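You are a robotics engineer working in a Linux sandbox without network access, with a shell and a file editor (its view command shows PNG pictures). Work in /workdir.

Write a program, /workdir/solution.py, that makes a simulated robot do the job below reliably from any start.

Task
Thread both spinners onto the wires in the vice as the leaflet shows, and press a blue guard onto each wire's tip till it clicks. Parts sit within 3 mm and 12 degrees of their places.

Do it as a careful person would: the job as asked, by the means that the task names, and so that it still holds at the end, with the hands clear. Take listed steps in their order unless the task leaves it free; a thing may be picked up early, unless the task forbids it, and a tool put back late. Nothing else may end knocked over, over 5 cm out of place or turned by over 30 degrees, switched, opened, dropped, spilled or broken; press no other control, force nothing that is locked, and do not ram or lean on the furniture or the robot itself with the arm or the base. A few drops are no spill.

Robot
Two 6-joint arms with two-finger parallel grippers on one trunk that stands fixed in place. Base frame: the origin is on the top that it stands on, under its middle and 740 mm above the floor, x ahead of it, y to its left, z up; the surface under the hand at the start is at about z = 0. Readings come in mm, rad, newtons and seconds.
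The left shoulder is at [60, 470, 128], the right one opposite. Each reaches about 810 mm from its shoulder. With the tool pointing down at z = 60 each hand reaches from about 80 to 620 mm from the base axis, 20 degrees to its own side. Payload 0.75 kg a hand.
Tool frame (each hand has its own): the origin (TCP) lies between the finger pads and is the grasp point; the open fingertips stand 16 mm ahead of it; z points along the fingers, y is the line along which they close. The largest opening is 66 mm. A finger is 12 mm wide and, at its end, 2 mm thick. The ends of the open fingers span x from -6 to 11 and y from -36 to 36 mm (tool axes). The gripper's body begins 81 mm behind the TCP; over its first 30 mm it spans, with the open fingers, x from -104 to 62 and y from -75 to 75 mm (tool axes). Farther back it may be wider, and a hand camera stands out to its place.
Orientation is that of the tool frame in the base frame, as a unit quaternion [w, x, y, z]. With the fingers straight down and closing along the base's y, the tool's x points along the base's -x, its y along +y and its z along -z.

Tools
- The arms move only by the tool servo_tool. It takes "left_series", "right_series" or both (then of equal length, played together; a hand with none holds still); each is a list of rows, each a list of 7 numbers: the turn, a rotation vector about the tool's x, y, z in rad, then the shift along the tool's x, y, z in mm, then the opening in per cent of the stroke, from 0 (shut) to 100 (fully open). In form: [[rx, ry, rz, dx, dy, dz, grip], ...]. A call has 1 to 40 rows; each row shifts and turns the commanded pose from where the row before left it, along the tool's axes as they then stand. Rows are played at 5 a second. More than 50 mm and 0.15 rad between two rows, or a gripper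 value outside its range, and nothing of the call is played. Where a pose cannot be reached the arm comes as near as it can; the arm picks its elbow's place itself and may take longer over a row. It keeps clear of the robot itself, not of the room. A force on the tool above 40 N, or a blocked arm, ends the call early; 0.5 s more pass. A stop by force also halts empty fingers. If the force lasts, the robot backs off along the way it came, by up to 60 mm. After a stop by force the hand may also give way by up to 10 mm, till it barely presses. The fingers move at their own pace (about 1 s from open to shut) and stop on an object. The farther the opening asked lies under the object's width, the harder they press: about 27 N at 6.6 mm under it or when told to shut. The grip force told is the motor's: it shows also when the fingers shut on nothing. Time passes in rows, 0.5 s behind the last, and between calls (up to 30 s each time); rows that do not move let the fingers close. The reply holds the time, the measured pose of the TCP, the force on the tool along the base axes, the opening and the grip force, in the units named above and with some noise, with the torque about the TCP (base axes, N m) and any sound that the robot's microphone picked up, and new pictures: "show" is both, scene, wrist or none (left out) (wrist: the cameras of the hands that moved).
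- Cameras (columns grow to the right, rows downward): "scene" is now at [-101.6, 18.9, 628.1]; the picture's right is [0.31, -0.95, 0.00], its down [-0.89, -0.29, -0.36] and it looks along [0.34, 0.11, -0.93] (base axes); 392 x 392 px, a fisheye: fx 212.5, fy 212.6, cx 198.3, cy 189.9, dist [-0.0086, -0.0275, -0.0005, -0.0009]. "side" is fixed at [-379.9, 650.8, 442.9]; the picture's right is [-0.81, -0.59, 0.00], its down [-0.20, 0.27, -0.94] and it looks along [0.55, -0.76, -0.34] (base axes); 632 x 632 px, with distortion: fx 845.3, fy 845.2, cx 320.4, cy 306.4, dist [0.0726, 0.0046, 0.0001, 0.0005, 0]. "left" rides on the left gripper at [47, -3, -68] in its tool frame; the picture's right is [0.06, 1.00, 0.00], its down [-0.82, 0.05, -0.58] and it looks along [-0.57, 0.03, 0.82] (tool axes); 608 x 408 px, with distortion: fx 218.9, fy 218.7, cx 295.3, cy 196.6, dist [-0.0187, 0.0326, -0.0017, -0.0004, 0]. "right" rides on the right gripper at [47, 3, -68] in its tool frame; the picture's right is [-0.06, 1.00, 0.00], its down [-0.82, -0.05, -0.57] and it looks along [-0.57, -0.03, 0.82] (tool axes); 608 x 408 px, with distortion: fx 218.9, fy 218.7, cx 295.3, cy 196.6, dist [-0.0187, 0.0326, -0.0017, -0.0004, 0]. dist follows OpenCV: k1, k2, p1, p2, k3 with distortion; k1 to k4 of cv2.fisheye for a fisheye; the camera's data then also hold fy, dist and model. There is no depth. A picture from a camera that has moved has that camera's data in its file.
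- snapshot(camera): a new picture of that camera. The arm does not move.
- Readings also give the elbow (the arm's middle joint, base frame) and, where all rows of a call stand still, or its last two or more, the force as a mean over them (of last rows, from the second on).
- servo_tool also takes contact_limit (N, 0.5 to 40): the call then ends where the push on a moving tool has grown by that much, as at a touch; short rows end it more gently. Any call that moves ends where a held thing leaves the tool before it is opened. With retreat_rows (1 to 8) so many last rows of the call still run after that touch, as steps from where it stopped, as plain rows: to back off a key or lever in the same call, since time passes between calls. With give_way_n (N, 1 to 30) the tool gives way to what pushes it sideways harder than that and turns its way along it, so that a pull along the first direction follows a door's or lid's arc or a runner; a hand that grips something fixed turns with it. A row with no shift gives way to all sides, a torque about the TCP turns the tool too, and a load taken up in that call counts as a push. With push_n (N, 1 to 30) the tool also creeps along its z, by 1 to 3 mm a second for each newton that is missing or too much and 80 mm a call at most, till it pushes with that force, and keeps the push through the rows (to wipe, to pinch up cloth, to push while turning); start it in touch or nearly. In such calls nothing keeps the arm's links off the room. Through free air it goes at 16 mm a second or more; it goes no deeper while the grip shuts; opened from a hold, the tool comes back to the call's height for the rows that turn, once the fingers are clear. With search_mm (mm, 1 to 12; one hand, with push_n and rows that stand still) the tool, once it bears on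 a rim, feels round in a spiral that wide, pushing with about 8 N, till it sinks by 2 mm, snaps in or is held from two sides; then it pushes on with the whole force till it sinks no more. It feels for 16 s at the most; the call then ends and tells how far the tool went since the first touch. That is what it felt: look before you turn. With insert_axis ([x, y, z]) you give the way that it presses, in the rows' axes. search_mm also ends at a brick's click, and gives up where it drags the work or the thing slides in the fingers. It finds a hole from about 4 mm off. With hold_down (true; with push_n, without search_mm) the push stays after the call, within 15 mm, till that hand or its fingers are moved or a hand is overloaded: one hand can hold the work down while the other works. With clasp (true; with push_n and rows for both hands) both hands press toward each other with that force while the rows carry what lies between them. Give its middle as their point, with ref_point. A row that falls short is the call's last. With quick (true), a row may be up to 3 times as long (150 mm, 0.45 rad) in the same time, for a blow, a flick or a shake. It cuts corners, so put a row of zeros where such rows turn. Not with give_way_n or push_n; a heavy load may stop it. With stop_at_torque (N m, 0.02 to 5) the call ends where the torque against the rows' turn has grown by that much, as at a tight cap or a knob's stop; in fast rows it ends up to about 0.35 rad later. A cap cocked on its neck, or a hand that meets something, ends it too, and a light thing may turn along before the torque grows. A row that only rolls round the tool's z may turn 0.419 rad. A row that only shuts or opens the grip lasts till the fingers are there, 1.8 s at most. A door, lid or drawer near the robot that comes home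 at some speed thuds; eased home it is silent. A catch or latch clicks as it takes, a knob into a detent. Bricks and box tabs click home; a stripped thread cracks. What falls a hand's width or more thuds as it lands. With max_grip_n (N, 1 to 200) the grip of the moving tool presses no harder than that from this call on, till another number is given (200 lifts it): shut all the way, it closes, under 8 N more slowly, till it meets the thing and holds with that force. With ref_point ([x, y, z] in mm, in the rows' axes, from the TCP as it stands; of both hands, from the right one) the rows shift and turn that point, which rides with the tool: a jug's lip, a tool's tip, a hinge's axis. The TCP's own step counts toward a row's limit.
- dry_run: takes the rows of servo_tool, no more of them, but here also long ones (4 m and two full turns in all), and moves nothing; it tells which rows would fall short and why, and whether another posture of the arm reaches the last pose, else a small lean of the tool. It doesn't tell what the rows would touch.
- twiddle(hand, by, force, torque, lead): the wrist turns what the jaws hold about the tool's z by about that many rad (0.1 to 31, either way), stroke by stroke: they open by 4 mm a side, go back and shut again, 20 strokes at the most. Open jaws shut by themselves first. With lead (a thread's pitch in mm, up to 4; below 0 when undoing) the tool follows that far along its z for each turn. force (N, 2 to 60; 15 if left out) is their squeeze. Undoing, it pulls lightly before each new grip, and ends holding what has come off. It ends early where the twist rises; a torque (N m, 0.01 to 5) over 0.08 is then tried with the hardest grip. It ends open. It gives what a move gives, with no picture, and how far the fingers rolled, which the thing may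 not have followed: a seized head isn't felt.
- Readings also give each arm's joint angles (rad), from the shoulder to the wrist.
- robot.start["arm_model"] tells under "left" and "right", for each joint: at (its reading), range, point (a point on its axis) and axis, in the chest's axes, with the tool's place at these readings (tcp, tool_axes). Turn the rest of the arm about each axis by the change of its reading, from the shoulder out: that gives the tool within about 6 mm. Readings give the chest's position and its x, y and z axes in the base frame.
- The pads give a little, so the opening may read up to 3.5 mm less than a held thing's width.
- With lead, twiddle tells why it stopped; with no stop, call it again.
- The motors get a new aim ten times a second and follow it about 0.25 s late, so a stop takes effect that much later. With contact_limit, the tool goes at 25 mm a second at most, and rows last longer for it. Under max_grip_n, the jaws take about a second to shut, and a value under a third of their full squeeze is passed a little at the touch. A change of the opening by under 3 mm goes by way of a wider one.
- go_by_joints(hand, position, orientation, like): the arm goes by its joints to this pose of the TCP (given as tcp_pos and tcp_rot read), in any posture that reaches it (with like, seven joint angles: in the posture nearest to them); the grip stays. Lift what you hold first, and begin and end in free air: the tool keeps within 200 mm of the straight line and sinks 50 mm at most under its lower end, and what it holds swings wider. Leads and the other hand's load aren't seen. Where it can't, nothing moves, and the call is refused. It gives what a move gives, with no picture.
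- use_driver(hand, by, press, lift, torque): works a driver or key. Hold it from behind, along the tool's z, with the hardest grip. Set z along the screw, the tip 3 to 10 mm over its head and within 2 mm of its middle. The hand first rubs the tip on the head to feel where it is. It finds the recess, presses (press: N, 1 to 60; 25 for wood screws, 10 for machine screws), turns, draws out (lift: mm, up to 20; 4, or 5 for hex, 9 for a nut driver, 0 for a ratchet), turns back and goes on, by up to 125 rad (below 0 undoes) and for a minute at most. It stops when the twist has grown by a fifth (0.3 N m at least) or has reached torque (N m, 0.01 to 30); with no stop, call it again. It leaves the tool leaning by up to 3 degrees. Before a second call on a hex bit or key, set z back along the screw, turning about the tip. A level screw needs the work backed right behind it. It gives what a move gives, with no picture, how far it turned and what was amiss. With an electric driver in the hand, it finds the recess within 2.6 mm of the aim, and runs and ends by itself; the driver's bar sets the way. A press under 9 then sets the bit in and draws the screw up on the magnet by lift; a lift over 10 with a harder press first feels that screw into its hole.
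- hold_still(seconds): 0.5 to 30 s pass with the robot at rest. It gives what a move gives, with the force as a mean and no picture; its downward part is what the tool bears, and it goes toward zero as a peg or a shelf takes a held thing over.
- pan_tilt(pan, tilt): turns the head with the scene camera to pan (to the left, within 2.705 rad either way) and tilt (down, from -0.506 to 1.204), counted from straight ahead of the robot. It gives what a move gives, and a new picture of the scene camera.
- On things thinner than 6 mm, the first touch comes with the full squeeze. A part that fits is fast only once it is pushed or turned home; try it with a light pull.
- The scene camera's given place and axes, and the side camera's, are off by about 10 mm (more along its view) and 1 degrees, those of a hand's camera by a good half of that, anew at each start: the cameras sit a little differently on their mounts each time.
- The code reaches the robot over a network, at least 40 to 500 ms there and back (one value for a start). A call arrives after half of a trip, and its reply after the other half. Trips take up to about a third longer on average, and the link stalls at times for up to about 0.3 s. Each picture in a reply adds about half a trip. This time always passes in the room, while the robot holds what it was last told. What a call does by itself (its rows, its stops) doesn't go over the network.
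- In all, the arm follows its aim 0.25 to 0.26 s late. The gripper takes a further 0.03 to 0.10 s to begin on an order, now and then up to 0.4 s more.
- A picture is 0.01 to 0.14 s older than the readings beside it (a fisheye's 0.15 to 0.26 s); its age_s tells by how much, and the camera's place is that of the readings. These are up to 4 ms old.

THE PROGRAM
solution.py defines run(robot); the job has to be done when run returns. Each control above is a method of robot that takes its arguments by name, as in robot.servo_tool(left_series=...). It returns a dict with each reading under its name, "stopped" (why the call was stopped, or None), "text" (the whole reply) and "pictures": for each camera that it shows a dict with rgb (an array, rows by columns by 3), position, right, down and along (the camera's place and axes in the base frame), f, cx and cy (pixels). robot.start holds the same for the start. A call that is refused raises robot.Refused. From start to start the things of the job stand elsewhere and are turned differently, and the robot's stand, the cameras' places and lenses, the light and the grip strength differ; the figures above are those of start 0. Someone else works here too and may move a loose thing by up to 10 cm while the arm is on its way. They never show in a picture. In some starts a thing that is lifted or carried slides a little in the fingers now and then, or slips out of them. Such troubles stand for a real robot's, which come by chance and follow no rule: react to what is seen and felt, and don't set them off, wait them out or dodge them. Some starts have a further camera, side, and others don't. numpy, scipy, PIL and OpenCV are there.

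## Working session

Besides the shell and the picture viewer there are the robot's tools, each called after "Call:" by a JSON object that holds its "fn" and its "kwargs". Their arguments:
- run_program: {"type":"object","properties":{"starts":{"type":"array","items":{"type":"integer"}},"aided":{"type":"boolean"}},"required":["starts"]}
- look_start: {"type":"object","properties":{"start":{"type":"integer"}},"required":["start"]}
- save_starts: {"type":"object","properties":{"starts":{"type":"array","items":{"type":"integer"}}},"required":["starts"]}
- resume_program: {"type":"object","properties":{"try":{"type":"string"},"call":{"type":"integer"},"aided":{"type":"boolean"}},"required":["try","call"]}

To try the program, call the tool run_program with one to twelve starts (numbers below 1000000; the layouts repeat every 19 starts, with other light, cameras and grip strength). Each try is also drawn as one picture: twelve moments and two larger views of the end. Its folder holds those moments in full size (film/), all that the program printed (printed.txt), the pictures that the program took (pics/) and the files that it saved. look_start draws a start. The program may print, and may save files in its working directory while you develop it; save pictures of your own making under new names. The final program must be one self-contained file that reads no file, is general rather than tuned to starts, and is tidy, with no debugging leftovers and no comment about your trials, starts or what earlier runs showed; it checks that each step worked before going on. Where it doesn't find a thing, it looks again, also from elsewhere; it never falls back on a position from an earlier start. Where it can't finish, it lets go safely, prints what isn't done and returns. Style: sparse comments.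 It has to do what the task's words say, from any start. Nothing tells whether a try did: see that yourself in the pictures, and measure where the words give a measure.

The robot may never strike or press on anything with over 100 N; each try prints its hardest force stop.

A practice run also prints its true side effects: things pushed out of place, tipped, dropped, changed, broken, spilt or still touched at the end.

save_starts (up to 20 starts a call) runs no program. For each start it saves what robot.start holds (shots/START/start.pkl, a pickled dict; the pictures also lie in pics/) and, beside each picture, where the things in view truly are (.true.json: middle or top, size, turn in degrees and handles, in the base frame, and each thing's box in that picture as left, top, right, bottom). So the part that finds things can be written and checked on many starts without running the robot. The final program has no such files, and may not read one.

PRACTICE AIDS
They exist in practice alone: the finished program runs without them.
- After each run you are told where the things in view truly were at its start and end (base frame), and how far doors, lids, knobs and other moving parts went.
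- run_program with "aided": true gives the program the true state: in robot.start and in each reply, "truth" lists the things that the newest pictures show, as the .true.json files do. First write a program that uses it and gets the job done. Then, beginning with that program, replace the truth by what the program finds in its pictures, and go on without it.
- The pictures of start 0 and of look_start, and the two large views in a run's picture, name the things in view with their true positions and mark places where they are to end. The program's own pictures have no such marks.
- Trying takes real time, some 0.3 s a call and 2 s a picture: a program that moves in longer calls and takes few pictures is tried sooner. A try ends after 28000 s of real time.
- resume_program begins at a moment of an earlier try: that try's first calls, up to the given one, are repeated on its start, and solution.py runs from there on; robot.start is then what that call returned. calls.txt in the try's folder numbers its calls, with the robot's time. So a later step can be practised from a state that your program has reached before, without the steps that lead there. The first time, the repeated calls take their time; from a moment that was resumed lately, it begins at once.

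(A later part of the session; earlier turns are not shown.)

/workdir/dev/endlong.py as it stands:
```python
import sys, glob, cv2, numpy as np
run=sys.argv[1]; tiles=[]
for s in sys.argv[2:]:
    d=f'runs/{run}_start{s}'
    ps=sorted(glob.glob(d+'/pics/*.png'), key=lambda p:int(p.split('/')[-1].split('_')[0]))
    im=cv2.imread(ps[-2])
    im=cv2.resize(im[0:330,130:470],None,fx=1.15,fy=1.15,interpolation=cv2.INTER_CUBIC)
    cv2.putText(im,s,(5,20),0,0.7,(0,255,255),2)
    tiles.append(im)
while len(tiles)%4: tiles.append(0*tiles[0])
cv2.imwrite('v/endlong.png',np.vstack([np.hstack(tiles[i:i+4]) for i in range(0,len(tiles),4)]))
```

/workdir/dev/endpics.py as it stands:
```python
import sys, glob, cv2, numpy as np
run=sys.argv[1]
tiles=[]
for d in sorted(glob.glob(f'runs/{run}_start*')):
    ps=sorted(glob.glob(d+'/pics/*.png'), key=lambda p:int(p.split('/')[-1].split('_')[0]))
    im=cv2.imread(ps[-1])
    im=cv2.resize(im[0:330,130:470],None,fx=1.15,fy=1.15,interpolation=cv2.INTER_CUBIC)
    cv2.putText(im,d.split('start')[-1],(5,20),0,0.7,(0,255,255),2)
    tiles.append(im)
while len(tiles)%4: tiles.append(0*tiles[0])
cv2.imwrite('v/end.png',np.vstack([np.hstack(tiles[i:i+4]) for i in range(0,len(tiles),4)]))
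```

Call:
{"fn": "run_program", "kwargs": {"starts": [510,511,512,513,514,515,516,517,518,519]}}

```text
start 510: the program ran to its end; ended at 964 s after 420 calls; force stops 0; side effects: none; picture: runs/038_start510/film.png
truly, at the start (base frame, mm): red sleeve middle [259.0, 35.0, 18.0], turned 121.0 degrees; black bead middle [243.0, 149.0, 22.0], turned -90.0 degrees; brass spinner body middle [385.0, -129.0, 13.0], turned 153.0 degrees; yellow bead middle [295.0, 89.0, 22.0], turned -90.0 degrees; brass bell weight middle [164.0, -283.0, 16.0], turned 131.0 degrees; red bead middle [191.0, 149.0, 22.0], turned -90.0 degrees; silver twin blade middle [321.0, -228.0, 15.0], turned -130.0 degrees; red bead middle [295.0, 209.0, 22.0], turned -90.0 degrees; green sleeve middle [224.0, -298.0, 18.0], turned 125.0 degrees; white bead middle [243.0, 89.0, 22.0], turned -90.0 degrees; silver spinner body middle [376.0, -44.0, 10.0], turned 171.0 degrees; orange bead middle [295.0, 149.0, 22.0], turned -90.0 degrees; yellow bead middle [191.0, 89.0, 22.0], turned -90.0 degrees; brass twin blade middle [233.0, -368.0, 8.0], turned 77.0 degrees; black bead middle [243.0, 209.0, 22.0], turned -90.0 degrees; blue tip guard middle [156.0, 56.0, 17.0], turned 70.0 degrees
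truly, at the end (base frame, mm): red sleeve middle [170.0, -1.0, 76.0], turned -18.0 degrees; black bead middle [170.0, 0.0, 90.0], turned 83.0 degrees; brass spinner body middle [170.0, -2.0, 108.0], turned -97.0 degrees; yellow bead middle [170.0, -101.0, 131.0], turned -7.0 degrees; brass bell weight middle [170.0, -1.0, 138.0], turned -143.0 degrees; red bead middle [170.0, -1.0, 172.0], turned 63.0 degrees; silver twin blade middle [170.0, -1.0, 161.0], turned -89.0 degrees; red bead middle [170.0, -2.0, 149.0], turned 104.0 degrees; green sleeve middle [170.0, -100.0, 76.0], turned -143.0 degrees; white bead middle [170.0, -100.0, 90.0], turned 173.0 degrees; silver spinner body middle [171.0, -101.0, 105.0], turned -94.0 degrees; orange bead middle [170.0, -101.0, 120.0], turned 61.0 degrees; yellow bead middle [170.0, -1.0, 126.0], turned 0.0 degrees; brass twin blade middle [170.0, -101.0, 142.0], turned -90.0 degrees; black bead middle [170.0, -101.0, 153.0], turned 0.0 degrees; blue tip guard middle [170.0, -101.0, 173.0], turned 52.0 degrees
Both spinners are threaded and their guards have clicked home.

start 511: the program ran to its end; ended at 1056 s after 419 calls; force stops 0; side effects: none; picture: runs/038_start511/film.png
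truly, at the start (base frame, mm): red sleeve middle [230.0, -385.0, 9.0], turned -99.0 degrees; black bead middle [243.0, 149.0, 22.0], turned -90.0 degrees; brass spinner body middle [144.0, 86.0, 22.0], turned 8.0 degrees; yellow bead middle [295.0, 89.0, 22.0], turned -90.0 degrees; brass bell weight middle [133.0, -166.0, 16.0], turned 46.0 degrees; red bead middle [191.0, 149.0, 22.0], turned -90.0 degrees; silver twin blade middle [319.0, -126.0, 15.0], turned 132.0 degrees; red bead middle [295.0, 209.0, 22.0], turned -90.0 degrees; green sleeve middle [99.0, -267.0, 9.0], turned 23.0 degrees; white bead middle [243.0, 89.0, 22.0], turned -90.0 degrees; silver spinner body middle [362.0, -318.0, 10.0], turned -46.0 degrees; orange bead middle [295.0, 149.0, 22.0], turned -90.0 degrees; yellow bead middle [191.0, 89.0, 22.0], turned -90.0 degrees; brass twin blade middle [354.0, 9.0, 6.0], turned 33.0 degrees; black bead middle [243.0, 209.0, 22.0], turned -90.0 degrees; blue tip guard middle [245.0, -149.0, 17.0], turned -26.0 degrees
truly, at the end (base frame, mm): red sleeve middle [170.0, -2.0, 76.0], turned 109.0 degrees; black bead middle [170.0, -101.0, 153.0], turned -150.0 degrees; brass spinner body middle [170.0, -1.0, 108.0], turned 111.0 degrees; yellow bead middle [170.0, -101.0, 131.0], turned -1.0 degrees; brass bell weight middle [170.0, -1.0, 138.0], turned -68.0 degrees; red bead middle [170.0, -1.0, 149.0], turned 0.0 degrees; silver twin blade middle [170.0, -1.0, 161.0], turned -90.0 degrees; red bead middle [170.0, -1.0, 172.0], turned -1.0 degrees; green sleeve middle [171.0, -101.0, 76.0], turned -137.0 degrees; white bead middle [170.0, -101.0, 90.0], turned -87.0 degrees; silver spinner body middle [170.0, -101.0, 105.0], turned 43.0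 degrees; orange bead middle [170.0, -101.0, 120.0], turned -150.0 degrees; yellow bead middle [170.0, -1.0, 126.0], turned 45.0 degrees; brass twin blade middle [170.0, -101.0, 142.0], turned -90.0 degrees; black bead middle [170.0, -1.0, 90.0], turned 104.0 degrees; blue tip guard middle [170.0, -1.0, 192.0], turned 139.0 degrees
Both spinners are threaded and their guards have clicked home.

start 512: the program ran to its end; ended at 1374 s after 556 calls; force stops 0; side effects: none; picture: runs/038_start512/film.png
truly, at the start (base frame, mm): red sleeve middle [391.0, -237.0, 9.0], turned -85.0 degrees; black bead middle [243.0, 149.0, 22.0], turned -90.0 degrees; brass spinner body middle [363.0, 11.0, 13.0], turned 134.0 degrees; yellow bead middle [295.0, 89.0, 22.0], turned -90.0 degrees; brass bell weight middle [372.0, -327.0, 7.0], turned 124.0 degrees; red bead middle [191.0, 149.0, 22.0], turned -90.0 degrees; silver twin blade middle [296.0, 16.0, 15.0], turned -99.0 degrees; red bead middle [295.0, 209.0, 22.0], turned -90.0 degrees; green sleeve middle [290.0, -59.0, 18.0], turned 124.0 degrees; white bead middle [243.0, 89.0, 22.0], turned -90.0 degrees; silver spinner body middle [383.0, 57.0, 10.0], turned 110.0 degrees; orange bead middle [295.0, 149.0, 22.0], turned -90.0 degrees; yellow bead middle [191.0, 89.0, 22.0], turned -90.0 degrees; brass twin blade middle [190.0, -375.0, 6.0], turned 156.0 degrees; black bead middle [243.0, 209.0, 22.0], turned -90.0 degrees; blue tip guard middle [367.0, -107.0, 8.0], turned 152.0 degrees
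truly, at the end (base frame, mm): red sleeve middle [170.0, -1.0, 76.0], turned 25.0 degrees; black bead middle [170.0, 0.0, 90.0], turned 50.0 degrees; brass spinner body middle [170.0, -1.0, 108.0], turned -106.0 degrees; yellow bead middle [170.0, -101.0, 131.0], turned 2.0 degrees; brass bell weight middle [170.0, -1.0, 138.0], turned -115.0 degrees; red bead middle [170.0, -2.0, 149.0], turned 75.0 degrees; silver twin blade middle [170.0, -2.0, 161.0], turned -89.0 degrees; red bead middle [170.0, -1.0, 172.0], turned 100.0 degrees; green sleeve middle [170.0, -101.0, 76.0], turned -36.0 degrees; white bead middle [171.0, -102.0, 90.0], turned -5.0 degrees; silver spinner body middle [171.0, -101.0, 105.0], turned -173.0 degrees; orange bead middle [170.0, -101.0, 120.0], turned 148.0 degrees; yellow bead middle [170.0, -1.0, 126.0], turned 35.0 degrees; brass twin blade middle [170.0, -101.0, 142.0], turned -89.0 degrees; black bead middle [170.0, -101.0, 153.0], turned -180.0 degrees; blue tip guard middle [170.0, -101.0, 173.0], turned -89.0 degrees
Trying again: the brass blade is no longer where it was
Trying again: stopped in row 9 (right hand): the held thing left the tool; the commanded pose is now the measured one
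Trying again: stopped in row 10 (right hand): the held thing left the tool; the commanded pose is now the measured one
Trying again: stopped in row 5 (right hand): the held thing left the tool; the commanded pose is now the measured one
Both spinners are threaded and their guards have clicked home.

start 513: the program ran to its end; ended at 1063 s after 432 calls; force stops 0; side effects: none; picture: runs/038_start513/film.png
truly, at the start (base frame, mm): red sleeve middle [92.0, 95.0, 18.0], turned 121.0 degrees; black bead middle [193.0, 149.0, 22.0], turned -90.0 degrees; brass spinner body middle [90.0, -188.0, 22.0], turned -41.0 degrees; yellow bead middle [245.0, 89.0, 22.0], turned -90.0 degrees; brass bell weight middle [185.0, -85.0, 16.0], turned 139.0 degrees; red bead middle [141.0, 149.0, 22.0], turned -90.0 degrees; silver twin blade middle [39.0, -214.0, 6.0], turned -9.0 degrees; red bead middle [245.0, 209.0, 22.0], turned -90.0 degrees; green sleeve middle [337.0, -97.0, 9.0], turned 82.0 degrees; white bead middle [193.0, 89.0, 22.0], turned -90.0 degrees; silver spinner body middle [155.0, -230.0, 19.0], turned 58.0 degrees; orange bead middle [245.0, 149.0, 22.0], turned -90.0 degrees; yellow bead middle [141.0, 89.0, 22.0], turned -90.0 degrees; brass twin blade middle [285.0, -190.0, 6.0], turned -106.0 degrees; black bead middle [193.0, 209.0, 22.0], turned -90.0 degrees; blue tip guard middle [151.0, 269.0, 8.0], turned -160.0 degrees
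truly, at the end (base frame, mm): red sleeve middle [121.0, -1.0, 76.0], turned 83.0 degrees; black bead middle [120.0, -2.0, 90.0], turned 0.0 degrees; brass spinner body middle [121.0, -1.0, 108.0], turned 60.0 degrees; yellow bead middle [120.0, -101.0, 131.0], turned 17.0 degrees; brass bell weight middle [120.0, -1.0, 138.0], turned -23.0 degrees; red bead middle [120.0, 0.0, 172.0], turned 45.0 degrees; silver twin blade middle [121.0, -1.0, 161.0], turned -90.0 degrees; red bead middle [120.0, -2.0, 149.0], turned 105.0 degrees; green sleeve middle [120.0, -101.0, 76.0], turned 172.0 degrees; white bead middle [120.0, -101.0, 90.0], turned 150.0 degrees; silver spinner body middle [120.0, -101.0, 105.0], turned 159.0 degrees; orange bead middle [120.0, -102.0, 120.0], turned 150.0 degrees; yellow bead middle [120.0, -1.0, 126.0], turned 150.0 degrees; brass twin blade middle [119.0, -101.0, 142.0], turned -87.0 degrees; black bead middle [121.0, -101.0, 153.0], turned 60.0 degrees; blue tip guard middle [120.0, -1.0, 192.0], turned -41.0 degrees
Trying again: stopped in row 1 (right hand): the held thing left the tool; the commanded pose is now the measured one
Both spinners are threaded and their guards have clicked home.

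start 514: the program ran to its end; ended at 1063 s after 431 calls; force stops 0; side effects: none; picture: runs/038_start514/film.png
truly, at the start (base frame, mm): red sleeve middle [362.0, -34.0, 9.0], turned 34.0 degrees; black bead middle [243.0, 149.0, 22.0], turned -90.0 degrees; yellow bead middle [295.0, 89.0, 22.0], turned -90.0 degrees; brass bell weight middle [345.0, -243.0, 7.0], turned 166.0 degrees; red bead middle [191.0, 149.0, 22.0], turned -90.0 degrees; silver twin blade middle [145.0, -207.0, 15.0], turned 34.0 degrees; red bead middle [295.0, 209.0, 22.0], turned -90.0 degrees; green sleeve middle [396.0, -130.0, 9.0], turned 96.0 degrees; white bead middle [243.0, 89.0, 22.0], turned -90.0 degrees; silver spinner body middle [153.0, -259.0, 19.0], turned 54.0 degrees; orange bead middle [295.0, 149.0, 22.0], turned -90.0 degrees; yellow bead middle [191.0, 89.0, 22.0], turned -90.0 degrees; black bead middle [243.0, 209.0, 22.0], turned -90.0 degrees; blue tip guard middle [290.0, -158.0, 17.0], turned 85.0 degrees; blue tip guard middle [374.0, 60.0, 8.0], turned 34.0 degrees; spinner leaflet middle [524.0, -70.0, 133.0], turned -92.0 degrees
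truly, at the end (base frame, mm): red sleeve middle [169.0, -1.0, 76.0], turned 127.0 degrees; black bead middle [169.0, -1.0, 90.0], turned 41.0 degrees; brass spinner body middle [170.0, -1.0, 108.0], turned -124.0 degrees; yellow bead middle [171.0, -101.0, 131.0], turned 0.0 degrees; brass bell weight middle [170.0, 0.0, 138.0], turned -74.0 degrees; red bead middle [170.0, -1.0, 149.0], turned 5.0 degrees; silver twin blade middle [170.0, 0.0, 161.0], turned 91.0 degrees; red bead middle [170.0, -1.0, 172.0], turned 1.0 degrees; green sleeve middle [170.0, -100.0, 76.0], turned -139.0 degrees; white bead middle [170.0, -101.0, 90.0], turned 168.0 degrees; silver spinner body middle [170.0, -101.0, 105.0], turned 168.0 degrees; orange bead middle [171.0, -101.0, 120.0], turned -102.0 degrees; yellow bead middle [170.0, -1.0, 126.0], turned 150.0 degrees; brass twin blade middle [170.0, -100.0, 142.0], turned -89.0 degrees; black bead middle [169.0, -101.0, 153.0], turned -159.0 degrees; blue tip guard middle [170.0, -1.0, 192.0], turned -149.0 degrees
Trying again: the blue guard is no longer where it was
Both spinners are threaded and their guards have clicked home.

start 515: the program ran to its end; ended at 1184 s after 506 calls; force stops 0; side effects: none; picture: runs/038_start515/film.png
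truly, at the start (base frame, mm): red sleeve middle [186.0, -241.0, 18.0], turned 31.0 degrees; black bead middle [243.0, 149.0, 22.0], turned -90.0 degrees; brass spinner body middle [282.0, -242.0, 22.0], turned -125.0 degrees; yellow bead middle [295.0, 89.0, 22.0], turned -90.0 degrees; brass bell weight middle [254.0, -160.0, 16.0], turned -32.0 degrees; red bead middle [191.0, 149.0, 22.0], turned -90.0 degrees; silver twin blade middle [183.0, -336.0, 15.0], turned 134.0 degrees; red bead middle [295.0, 209.0, 22.0], turned -90.0 degrees; green sleeve middle [332.0, -269.0, 9.0], turned -63.0 degrees; white bead middle [243.0, 89.0, 22.0], turned -90.0 degrees; silver spinner body middle [126.0, -308.0, 19.0], turned -50.0 degrees; orange bead middle [295.0, 149.0, 22.0], turned -90.0 degrees; yellow bead middle [191.0, 89.0, 22.0], turned -90.0 degrees; brass twin blade middle [315.0, -306.0, 15.0], turned -164.0 degrees; black bead middle [243.0, 209.0, 22.0], turned -90.0 degrees; blue tip guard middle [265.0, -111.0, 17.0], turned 51.0 degrees
truly, at the end (base frame, mm): red sleeve middle [170.0, -1.0, 76.0], turned -41.0 degrees; black bead middle [170.0, -101.0, 153.0], turned 135.0 degrees; brass spinner body middle [170.0, 0.0, 108.0], turned 128.0 degrees; yellow bead middle [171.0, -101.0, 131.0], turned 0.0 degrees; brass bell weight middle [170.0, 0.0, 138.0], turned -156.0 degrees; red bead middle [170.0, -1.0, 172.0], turned 0.0 degrees; silver twin blade middle [170.0, 0.0, 161.0], turned -89.0 degrees; red bead middle [170.0, -1.0, 149.0], turned 30.0 degrees; green sleeve middle [170.0, -101.0, 76.0], turned -171.0 degrees; white bead middle [171.0, -101.0, 90.0], turned 11.0 degrees; silver spinner body middle [170.0, -100.0, 105.0],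 turned 66.0 degrees; orange bead middle [170.0, -101.0, 120.0], turned 105.0 degrees; yellow bead middle [170.0, 0.0, 126.0], turned 38.0 degrees; brass twin blade middle [171.0, -100.0, 142.0], turned -90.0 degrees; black bead middle [170.0, -1.0, 90.0], turned 0.0 degrees; blue tip guard middle [170.0, -1.0, 192.0], turned 168.0 degrees
Trying again: the silver body is no longer where it was
Trying again: the silver blade missed the wire
Both spinners are threaded and their guards have clicked home.

start 516: the program ran to its end; ended at 1257 s after 449 calls; force stops 0; side effects: none; picture: runs/038_start516/film.png
truly, at the start (base frame, mm): red sleeve middle [139.0, 59.0, 18.0], turned -51.0 degrees; black bead middle [243.0, 149.0, 22.0], turned -90.0 degrees; brass spinner body middle [162.0, 120.0, 22.0], turned -87.0 degrees; yellow bead middle [295.0, 89.0, 22.0], turned -90.0 degrees; brass bell weight middle [73.0, -68.0, 7.0], turned 166.0 degrees; red bead middle [191.0, 149.0, 22.0], turned -90.0 degrees; silver twin blade middle [143.0, -296.0, 15.0], turned 107.0 degrees; red bead middle [295.0, 209.0, 22.0], turned -90.0 degrees; green sleeve middle [225.0, -47.0, 18.0], turned -166.0 degrees; white bead middle [243.0, 89.0, 22.0], turned -90.0 degrees; silver spinner body middle [310.0, -94.0, 19.0], turned -75.0 degrees; orange bead middle [295.0, 149.0, 22.0], turned -90.0 degrees; yellow bead middle [191.0, 89.0, 22.0], turned -90.0 degrees; brass twin blade middle [377.0, -219.0, 6.0], turned -39.0 degrees; black bead middle [243.0, 209.0, 22.0], turned -90.0 degrees; blue tip guard middle [340.0, -49.0, 8.0], turned 159.0 degrees
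truly, at the end (base frame, mm): red sleeve middle [170.0, 0.0, 76.0], turned 55.0 degrees; black bead middle [170.0, 0.0, 90.0], turned -21.0 degrees; brass spinner body middle [169.0, 0.0, 108.0], turned 124.0 degrees; yellow bead middle [170.0, -100.0, 131.0], turned 0.0 degrees; brass bell weight middle [170.0, -1.0, 138.0], turned -27.0 degrees; red bead middle [170.0, -1.0, 172.0], turned -14.0 degrees; silver twin blade middle [170.0, -1.0, 161.0], turned 91.0 degrees; red bead middle [170.0, -1.0, 149.0], turned 105.0 degrees; green sleeve middle [170.0, -100.0, 76.0], turned 28.0 degrees; white bead middle [170.0, -100.0, 90.0], turned 151.0 degrees; silver spinner body middle [170.0, -101.0, 105.0], turned 23.0 degrees; orange bead middle [170.0, -101.0, 120.0], turned 150.0 degrees; yellow bead middle [170.0, -1.0, 126.0], turned 149.0 degrees; brass twin blade middle [170.0, -101.0, 142.0], turned -89.0 degrees; black bead middle [170.0, -100.0, 153.0], turned 105.0 degrees; blue tip guard middle [170.0, -1.0, 192.0], turned -95.0 degrees
Trying again: the black bead missed the wire
Trying again: the black bead missed the wire
Both spinners are threaded and their guards have clicked home.

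start 517: the program ran to its end; ended at 959 s after 402 calls; force stops 0; side effects: none; picture: runs/038_start517/film.png
truly, at the start (base frame, mm): red sleeve middle [343.0, -227.0, 9.0], turned 168.0 degrees; black bead middle [243.0, 149.0, 22.0], turned -90.0 degrees; brass spinner body middle [255.0, -339.0, 22.0], turned 124.0 degrees; yellow bead middle [295.0, 89.0, 22.0], turned -90.0 degrees; red bead middle [191.0, 149.0, 22.0], turned -90.0 degrees; silver twin blade middle [186.0, -351.0, 15.0], turned -97.0 degrees; red bead middle [295.0, 209.0, 22.0], turned -90.0 degrees; green sleeve middle [94.0, -99.0, 9.0], turned 122.0 degrees; white bead middle [243.0, 89.0, 22.0], turned -90.0 degrees; silver spinner body middle [323.0, 26.0, 19.0], turned -33.0 degrees; orange bead middle [295.0, 149.0, 22.0], turned -90.0 degrees; yellow bead middle [191.0, 89.0, 22.0], turned -90.0 degrees; brass twin blade middle [256.0, -235.0, 15.0], turned 129.0 degrees; black bead middle [243.0, 209.0, 22.0], turned -90.0 degrees; blue tip guard middle [351.0, -85.0, 8.0], turned 158.0 degrees; blue tip guard middle [318.0, -77.0, 17.0], turned -152.0 degrees
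truly, at the end (base frame, mm): red sleeve middle [170.0, -1.0, 76.0], turned -92.0 degrees; black bead middle [170.0, -102.0, 153.0], turned 15.0 degrees; brass spinner body middle [171.0, -1.0, 108.0], turned -16.0 degrees; yellow bead middle [171.0, -101.0, 131.0], turned -8.0 degrees; brass bell weight middle [170.0, -1.0, 138.0], turned 96.0 degrees; red bead middle [170.0, -1.0, 149.0], turned -1.0 degrees; silver twin blade middle [170.0, -1.0, 161.0], turned -89.0 degrees; red bead middle [170.0, -1.0, 172.0], turned 107.0 degrees; green sleeve middle [171.0, -101.0, 76.0], turned -161.0 degrees; white bead middle [170.0, -101.0, 90.0], turned -90.0 degrees; silver spinner body middle [170.0, -101.0, 105.0], turned 82.0 degrees; orange bead middle [170.0, -102.0, 120.0], turned 60.0 degrees; yellow bead middle [170.0, -1.0, 126.0], turned 150.0 degrees; brass twin blade middle [169.0, -101.0, 142.0], turned -91.0 degrees; black bead middle [169.0, -1.0, 90.0], turned 0.0 degrees; blue tip guard middle [170.0, -101.0, 173.0], turned -66.0 degrees
Both spinners are threaded and their guards have clicked home.

start 518: the program ran to its end; ended at 1068 s after 413 calls; force stops 0; side effects: none; picture: runs/038_start518/film.png
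truly, at the start (base frame, mm): red sleeve middle [388.0, -174.0, 9.0], turned 121.0 degrees; black bead middle [293.0, 149.0, 22.0], turned -90.0 degrees; brass spinner body middle [187.0, -296.0, 22.0], turned -20.0 degrees; yellow bead middle [345.0, 89.0, 22.0], turned -90.0 degrees; brass bell weight middle [325.0, -267.0, 16.0], turned 151.0 degrees; red bead middle [241.0, 149.0, 22.0], turned -90.0 degrees; silver twin blade middle [256.0, -232.0, 15.0], turned 103.0 degrees; red bead middle [345.0, 209.0, 22.0], turned -90.0 degrees; green sleeve middle [215.0, -311.0, 18.0], turned 14.0 degrees; white bead middle [293.0, 89.0, 22.0], turned -90.0 degrees; silver spinner body middle [448.0, -259.0, 10.0], turned -136.0 degrees; orange bead middle [345.0, 149.0, 22.0], turned -90.0 degrees; yellow bead middle [241.0, 89.0, 22.0], turned -90.0 degrees; brass twin blade middle [429.0, -190.0, 6.0], turned -56.0 degrees; black bead middle [293.0, 209.0, 22.0], turned -90.0 degrees; blue tip guard middle [422.0, 88.0, 8.0], turned -126.0 degrees
truly, at the end (base frame, mm): red sleeve middle [221.0, -1.0, 76.0], turned -102.0 degrees; black bead middle [220.0, -1.0, 90.0], turned 45.0 degrees; brass spinner body middle [220.0, -1.0, 108.0], turned 68.0 degrees; yellow bead middle [220.0, -101.0, 131.0], turned -1.0 degrees; brass bell weight middle [220.0, -1.0, 138.0], turned -96.0 degrees; red bead middle [220.0, -1.0, 149.0], turned 119.0 degrees; silver twin blade middle [220.0, -2.0, 161.0], turned -89.0 degrees; red bead middle [220.0, -1.0, 172.0], turned 0.0 degrees; green sleeve middle [220.0, -102.0, 76.0], turned -88.0 degrees; white bead middle [220.0, -101.0, 90.0], turned -164.0 degrees; silver spinner body middle [220.0, -102.0, 105.0], turned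 -24.0 degrees; orange bead middle [220.0, -101.0, 120.0], turned 179.0 degrees; yellow bead middle [220.0, -1.0, 126.0], turned 39.0 degrees; brass twin blade middle [221.0, -101.0, 142.0], turned -90.0 degrees; black bead middle [220.0, -101.0, 153.0], turned 180.0 degrees; blue tip guard middle [220.0, -1.0, 192.0], turned 174.0 degrees
Both spinners are threaded and their guards have clicked home.

start 519: the program ran to its end; ended at 1017 s after 427 calls; force stops 0; side effects: none; picture: runs/038_start519/film.png
truly, at the start (base frame, mm): red sleeve middle [323.0, -371.0, 5.0], turned 34.0 degrees; black bead middle [243.0, 149.0, 22.0], turned -90.0 degrees; brass spinner body middle [314.0, -23.0, 22.0], turned -11.0 degrees; yellow bead middle [295.0, 89.0, 22.0], turned -90.0 degrees; brass bell weight middle [340.0, -136.0, 7.0], turned -153.0 degrees; red bead middle [191.0, 149.0, 22.0], turned -90.0 degrees; silver twin blade middle [132.0, -303.0, 15.0], turned 34.0 degrees; red bead middle [295.0, 209.0, 22.0], turned -90.0 degrees; green sleeve middle [391.0, -219.0, 9.0], turned 127.0 degrees; white bead middle [243.0, 89.0, 22.0], turned -90.0 degrees; silver spinner body middle [136.0, -235.0, 19.0], turned 86.0 degrees; orange bead middle [295.0, 149.0, 22.0], turned -90.0 degrees; yellow bead middle [191.0, 89.0, 22.0], turned -90.0 degrees; brass twin blade middle [391.0, -111.0, 6.0], turned -67.0 degrees; black bead middle [243.0, 209.0, 22.0], turned -90.0 degrees; blue tip guard middle [295.0, -211.0, 17.0], turned 45.0 degrees
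truly, at the end (base frame, mm): red sleeve middle [170.0, 0.0, 76.0], turned 147.0 degrees; black bead middle [170.0, 0.0, 90.0], turned -162.0 degrees; brass spinner body middle [170.0, -1.0, 108.0], turned -141.0 degrees; yellow bead middle [170.0, -101.0, 131.0], turned -8.0 degrees; brass bell weight middle [170.0, 0.0, 138.0], turned -52.0 degrees; red bead middle [170.0, -1.0, 172.0], turned 45.0 degrees; silver twin blade middle [170.0, -1.0, 161.0], turned -89.0 degrees; red bead middle [170.0, -2.0, 149.0], turned -1.0 degrees; green sleeve middle [170.0, -101.0, 76.0], turned -143.0 degrees; white bead middle [170.0, -101.0, 90.0], turned 148.0 degrees; silver spinner body middle [171.0, -101.0, 105.0], turned -141.0 degrees; orange bead middle [170.0, -101.0, 120.0], turned 150.0 degrees; yellow bead middle [169.0, -1.0, 126.0], turned 149.0 degrees; brass twin blade middle [170.0, -100.0, 142.0], turned -89.0 degrees; black bead middle [170.0, -101.0, 153.0], turned 146.0 degrees; blue tip guard middle [170.0, -101.0, 173.0], turned 135.0 degrees
Both spinners are threaded and their guards have clicked home.
```

```bash
cd /workdir && python3 dev/endpics.py 038 && python3 dev/endlong.py 038 510 511 512 513 514 515 516 517 518 519 && cat runs/03[78]_start*/printed.txt | sort | uniq -c | sort -rn; grep -il "thud" runs/03[78]_start*/calls.txt; head -5 runs/038_start512/calls.txt
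```

```text
     20 Both spinners are threaded and their guards have clicked home.
      2 Trying again: the yellow bead missed the wire
      2 Trying again: the red sleeve is no longer where it was
      2 Trying again: the brass body is no longer where it was
      2 Trying again: the brass blade is no longer where it was
      2 Trying again: the black bead missed the wire
      1 Trying again: the silver body is no longer where it was
      1 Trying again: the silver blade missed the wire
      1 Trying again: the silver blade is no longer where it was
      1 Trying again: the blue guard is no longer where it was
      1 Trying again: stopped in row 9 (right hand): the held thing left the tool; the commanded pose is now the measured one
      1 Trying again: stopped in row 5 (right hand): the held thing left the tool; the commanded pose is now the measured one
      1 Trying again: stopped in row 10 (right hand): the held thing left the tool; the commanded pose is now the measured one
      1 Trying again: stopped in row 1 (right hand): the held thing left the tool; the commanded pose is now the measured one
1 1.4 s pan_tilt
2 2.3 s go_by_joints
3 4.1 s servo_tool
4 4.9 s go_by_joints
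5 6.9 s servo_tool
```

View /workdir/v/end.png

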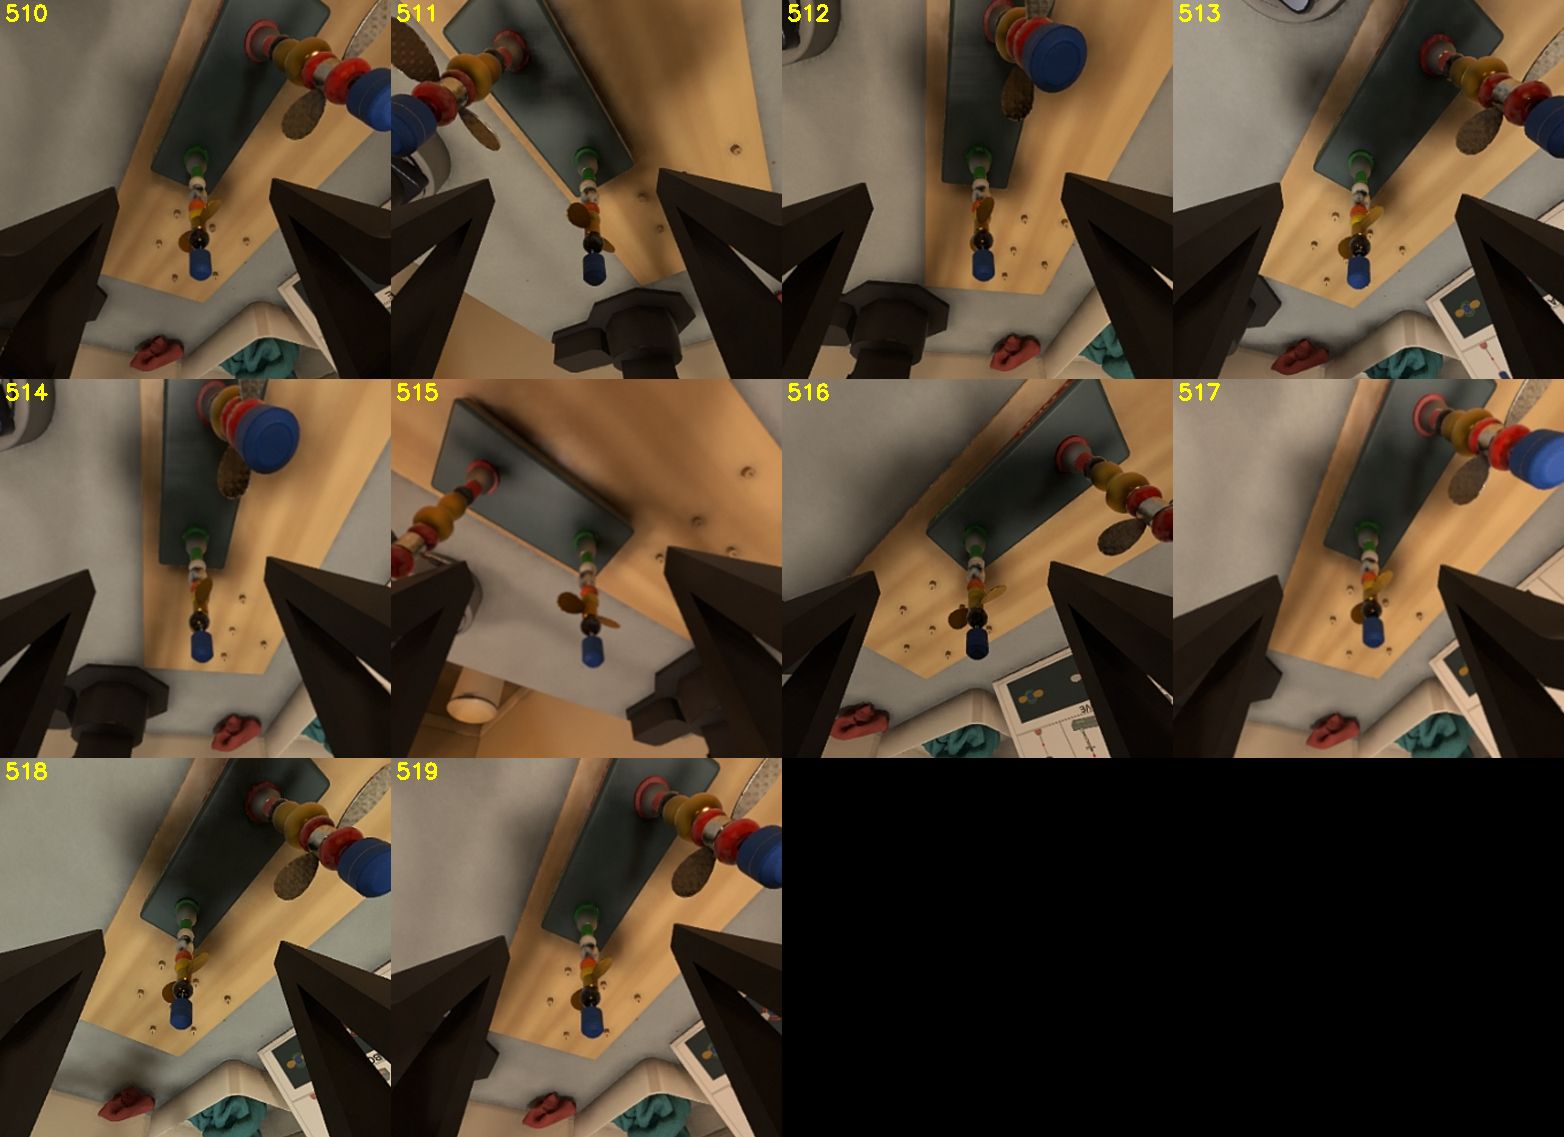

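View /workdir/v/endlong.png

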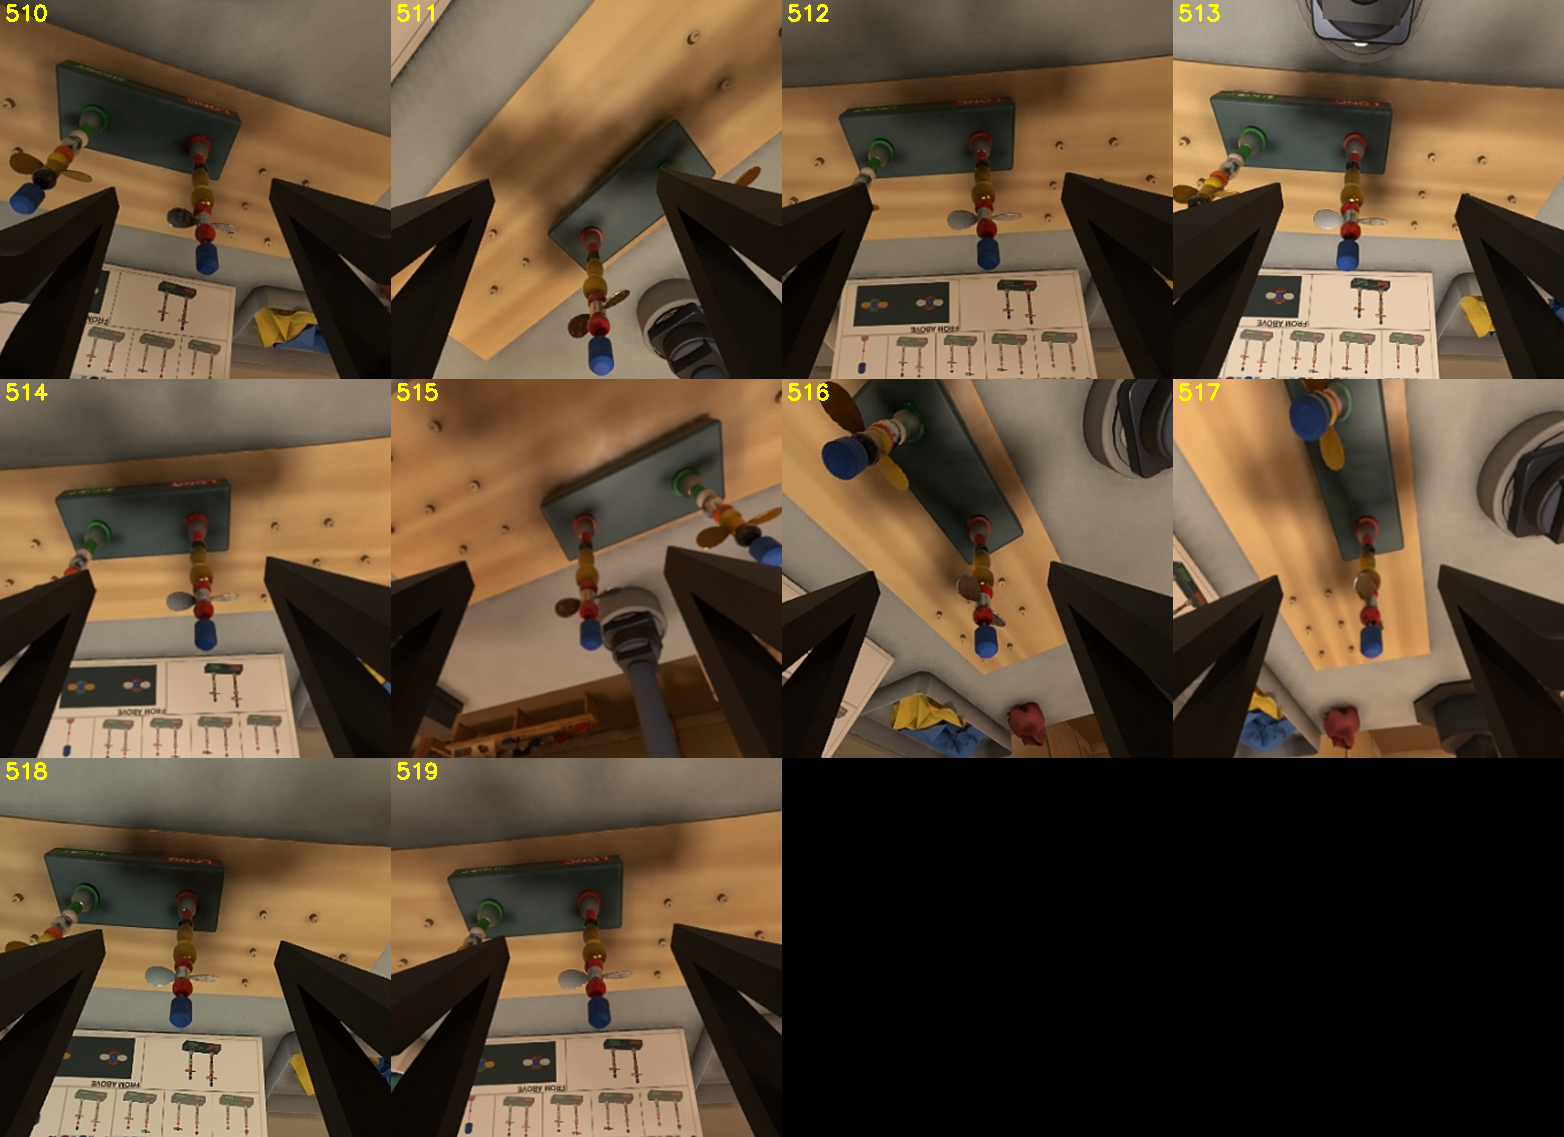

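```bash
cd /workdir && cmp solution.py data/keep/solution_037.py && echo same; grep -n "^import\|^from\|#\|print(" solution.py; grep -nic "truth\|pickle\|imwrite\|imread\|np.load\|debug\|trial" solution.py; head -8 solution.py
```

```text
same
2:import re
3:from contextlib import contextmanager, suppress
5:import cv2
6:import numpy as np
7:from scipy.ndimage import median_filter
8:from scipy.spatial.transform import Rotation
715:# Zones of the bench beyond the board that the arms stay out of.
767:# Errors of an arm: the pose of its base, the zeros of its joints, the pose of its tool.
1629:            print('Trying again:', trouble)
1690:        print('Both spinners are threaded and their guards have clicked home.')
1692:        print('Stopped: %s. Not done: %s.' % (trouble, ', '.join(job.missing()) or 'setting the blades straight'))
3
"""Thread two fishing spinners on the wires of the vice and cap them with the blue guards."""
import re
from contextlib import contextmanager, suppress

import cv2
import numpy as np
from scipy.ndimage import median_filter
from scipy.spatial.transform import Rotation
```

```bash
cd /workdir && grep -ni "truth\|pickle\|imwrite\|imread\|np.load\|debug\|trial" solution.py
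```

```text
404:        trial = frame(rot(EZ * yaw), [280, 0, 0])
405:        colour = np.log(sample(view.rgb, view.project(carry(trial, np.dstack([u, v, 0 * u + BOARD_TOP])))) + 12)
409:            best, found = score, trial @ frame(p=[u[i, j] + 150, v[i, j] + 355, 0])
```

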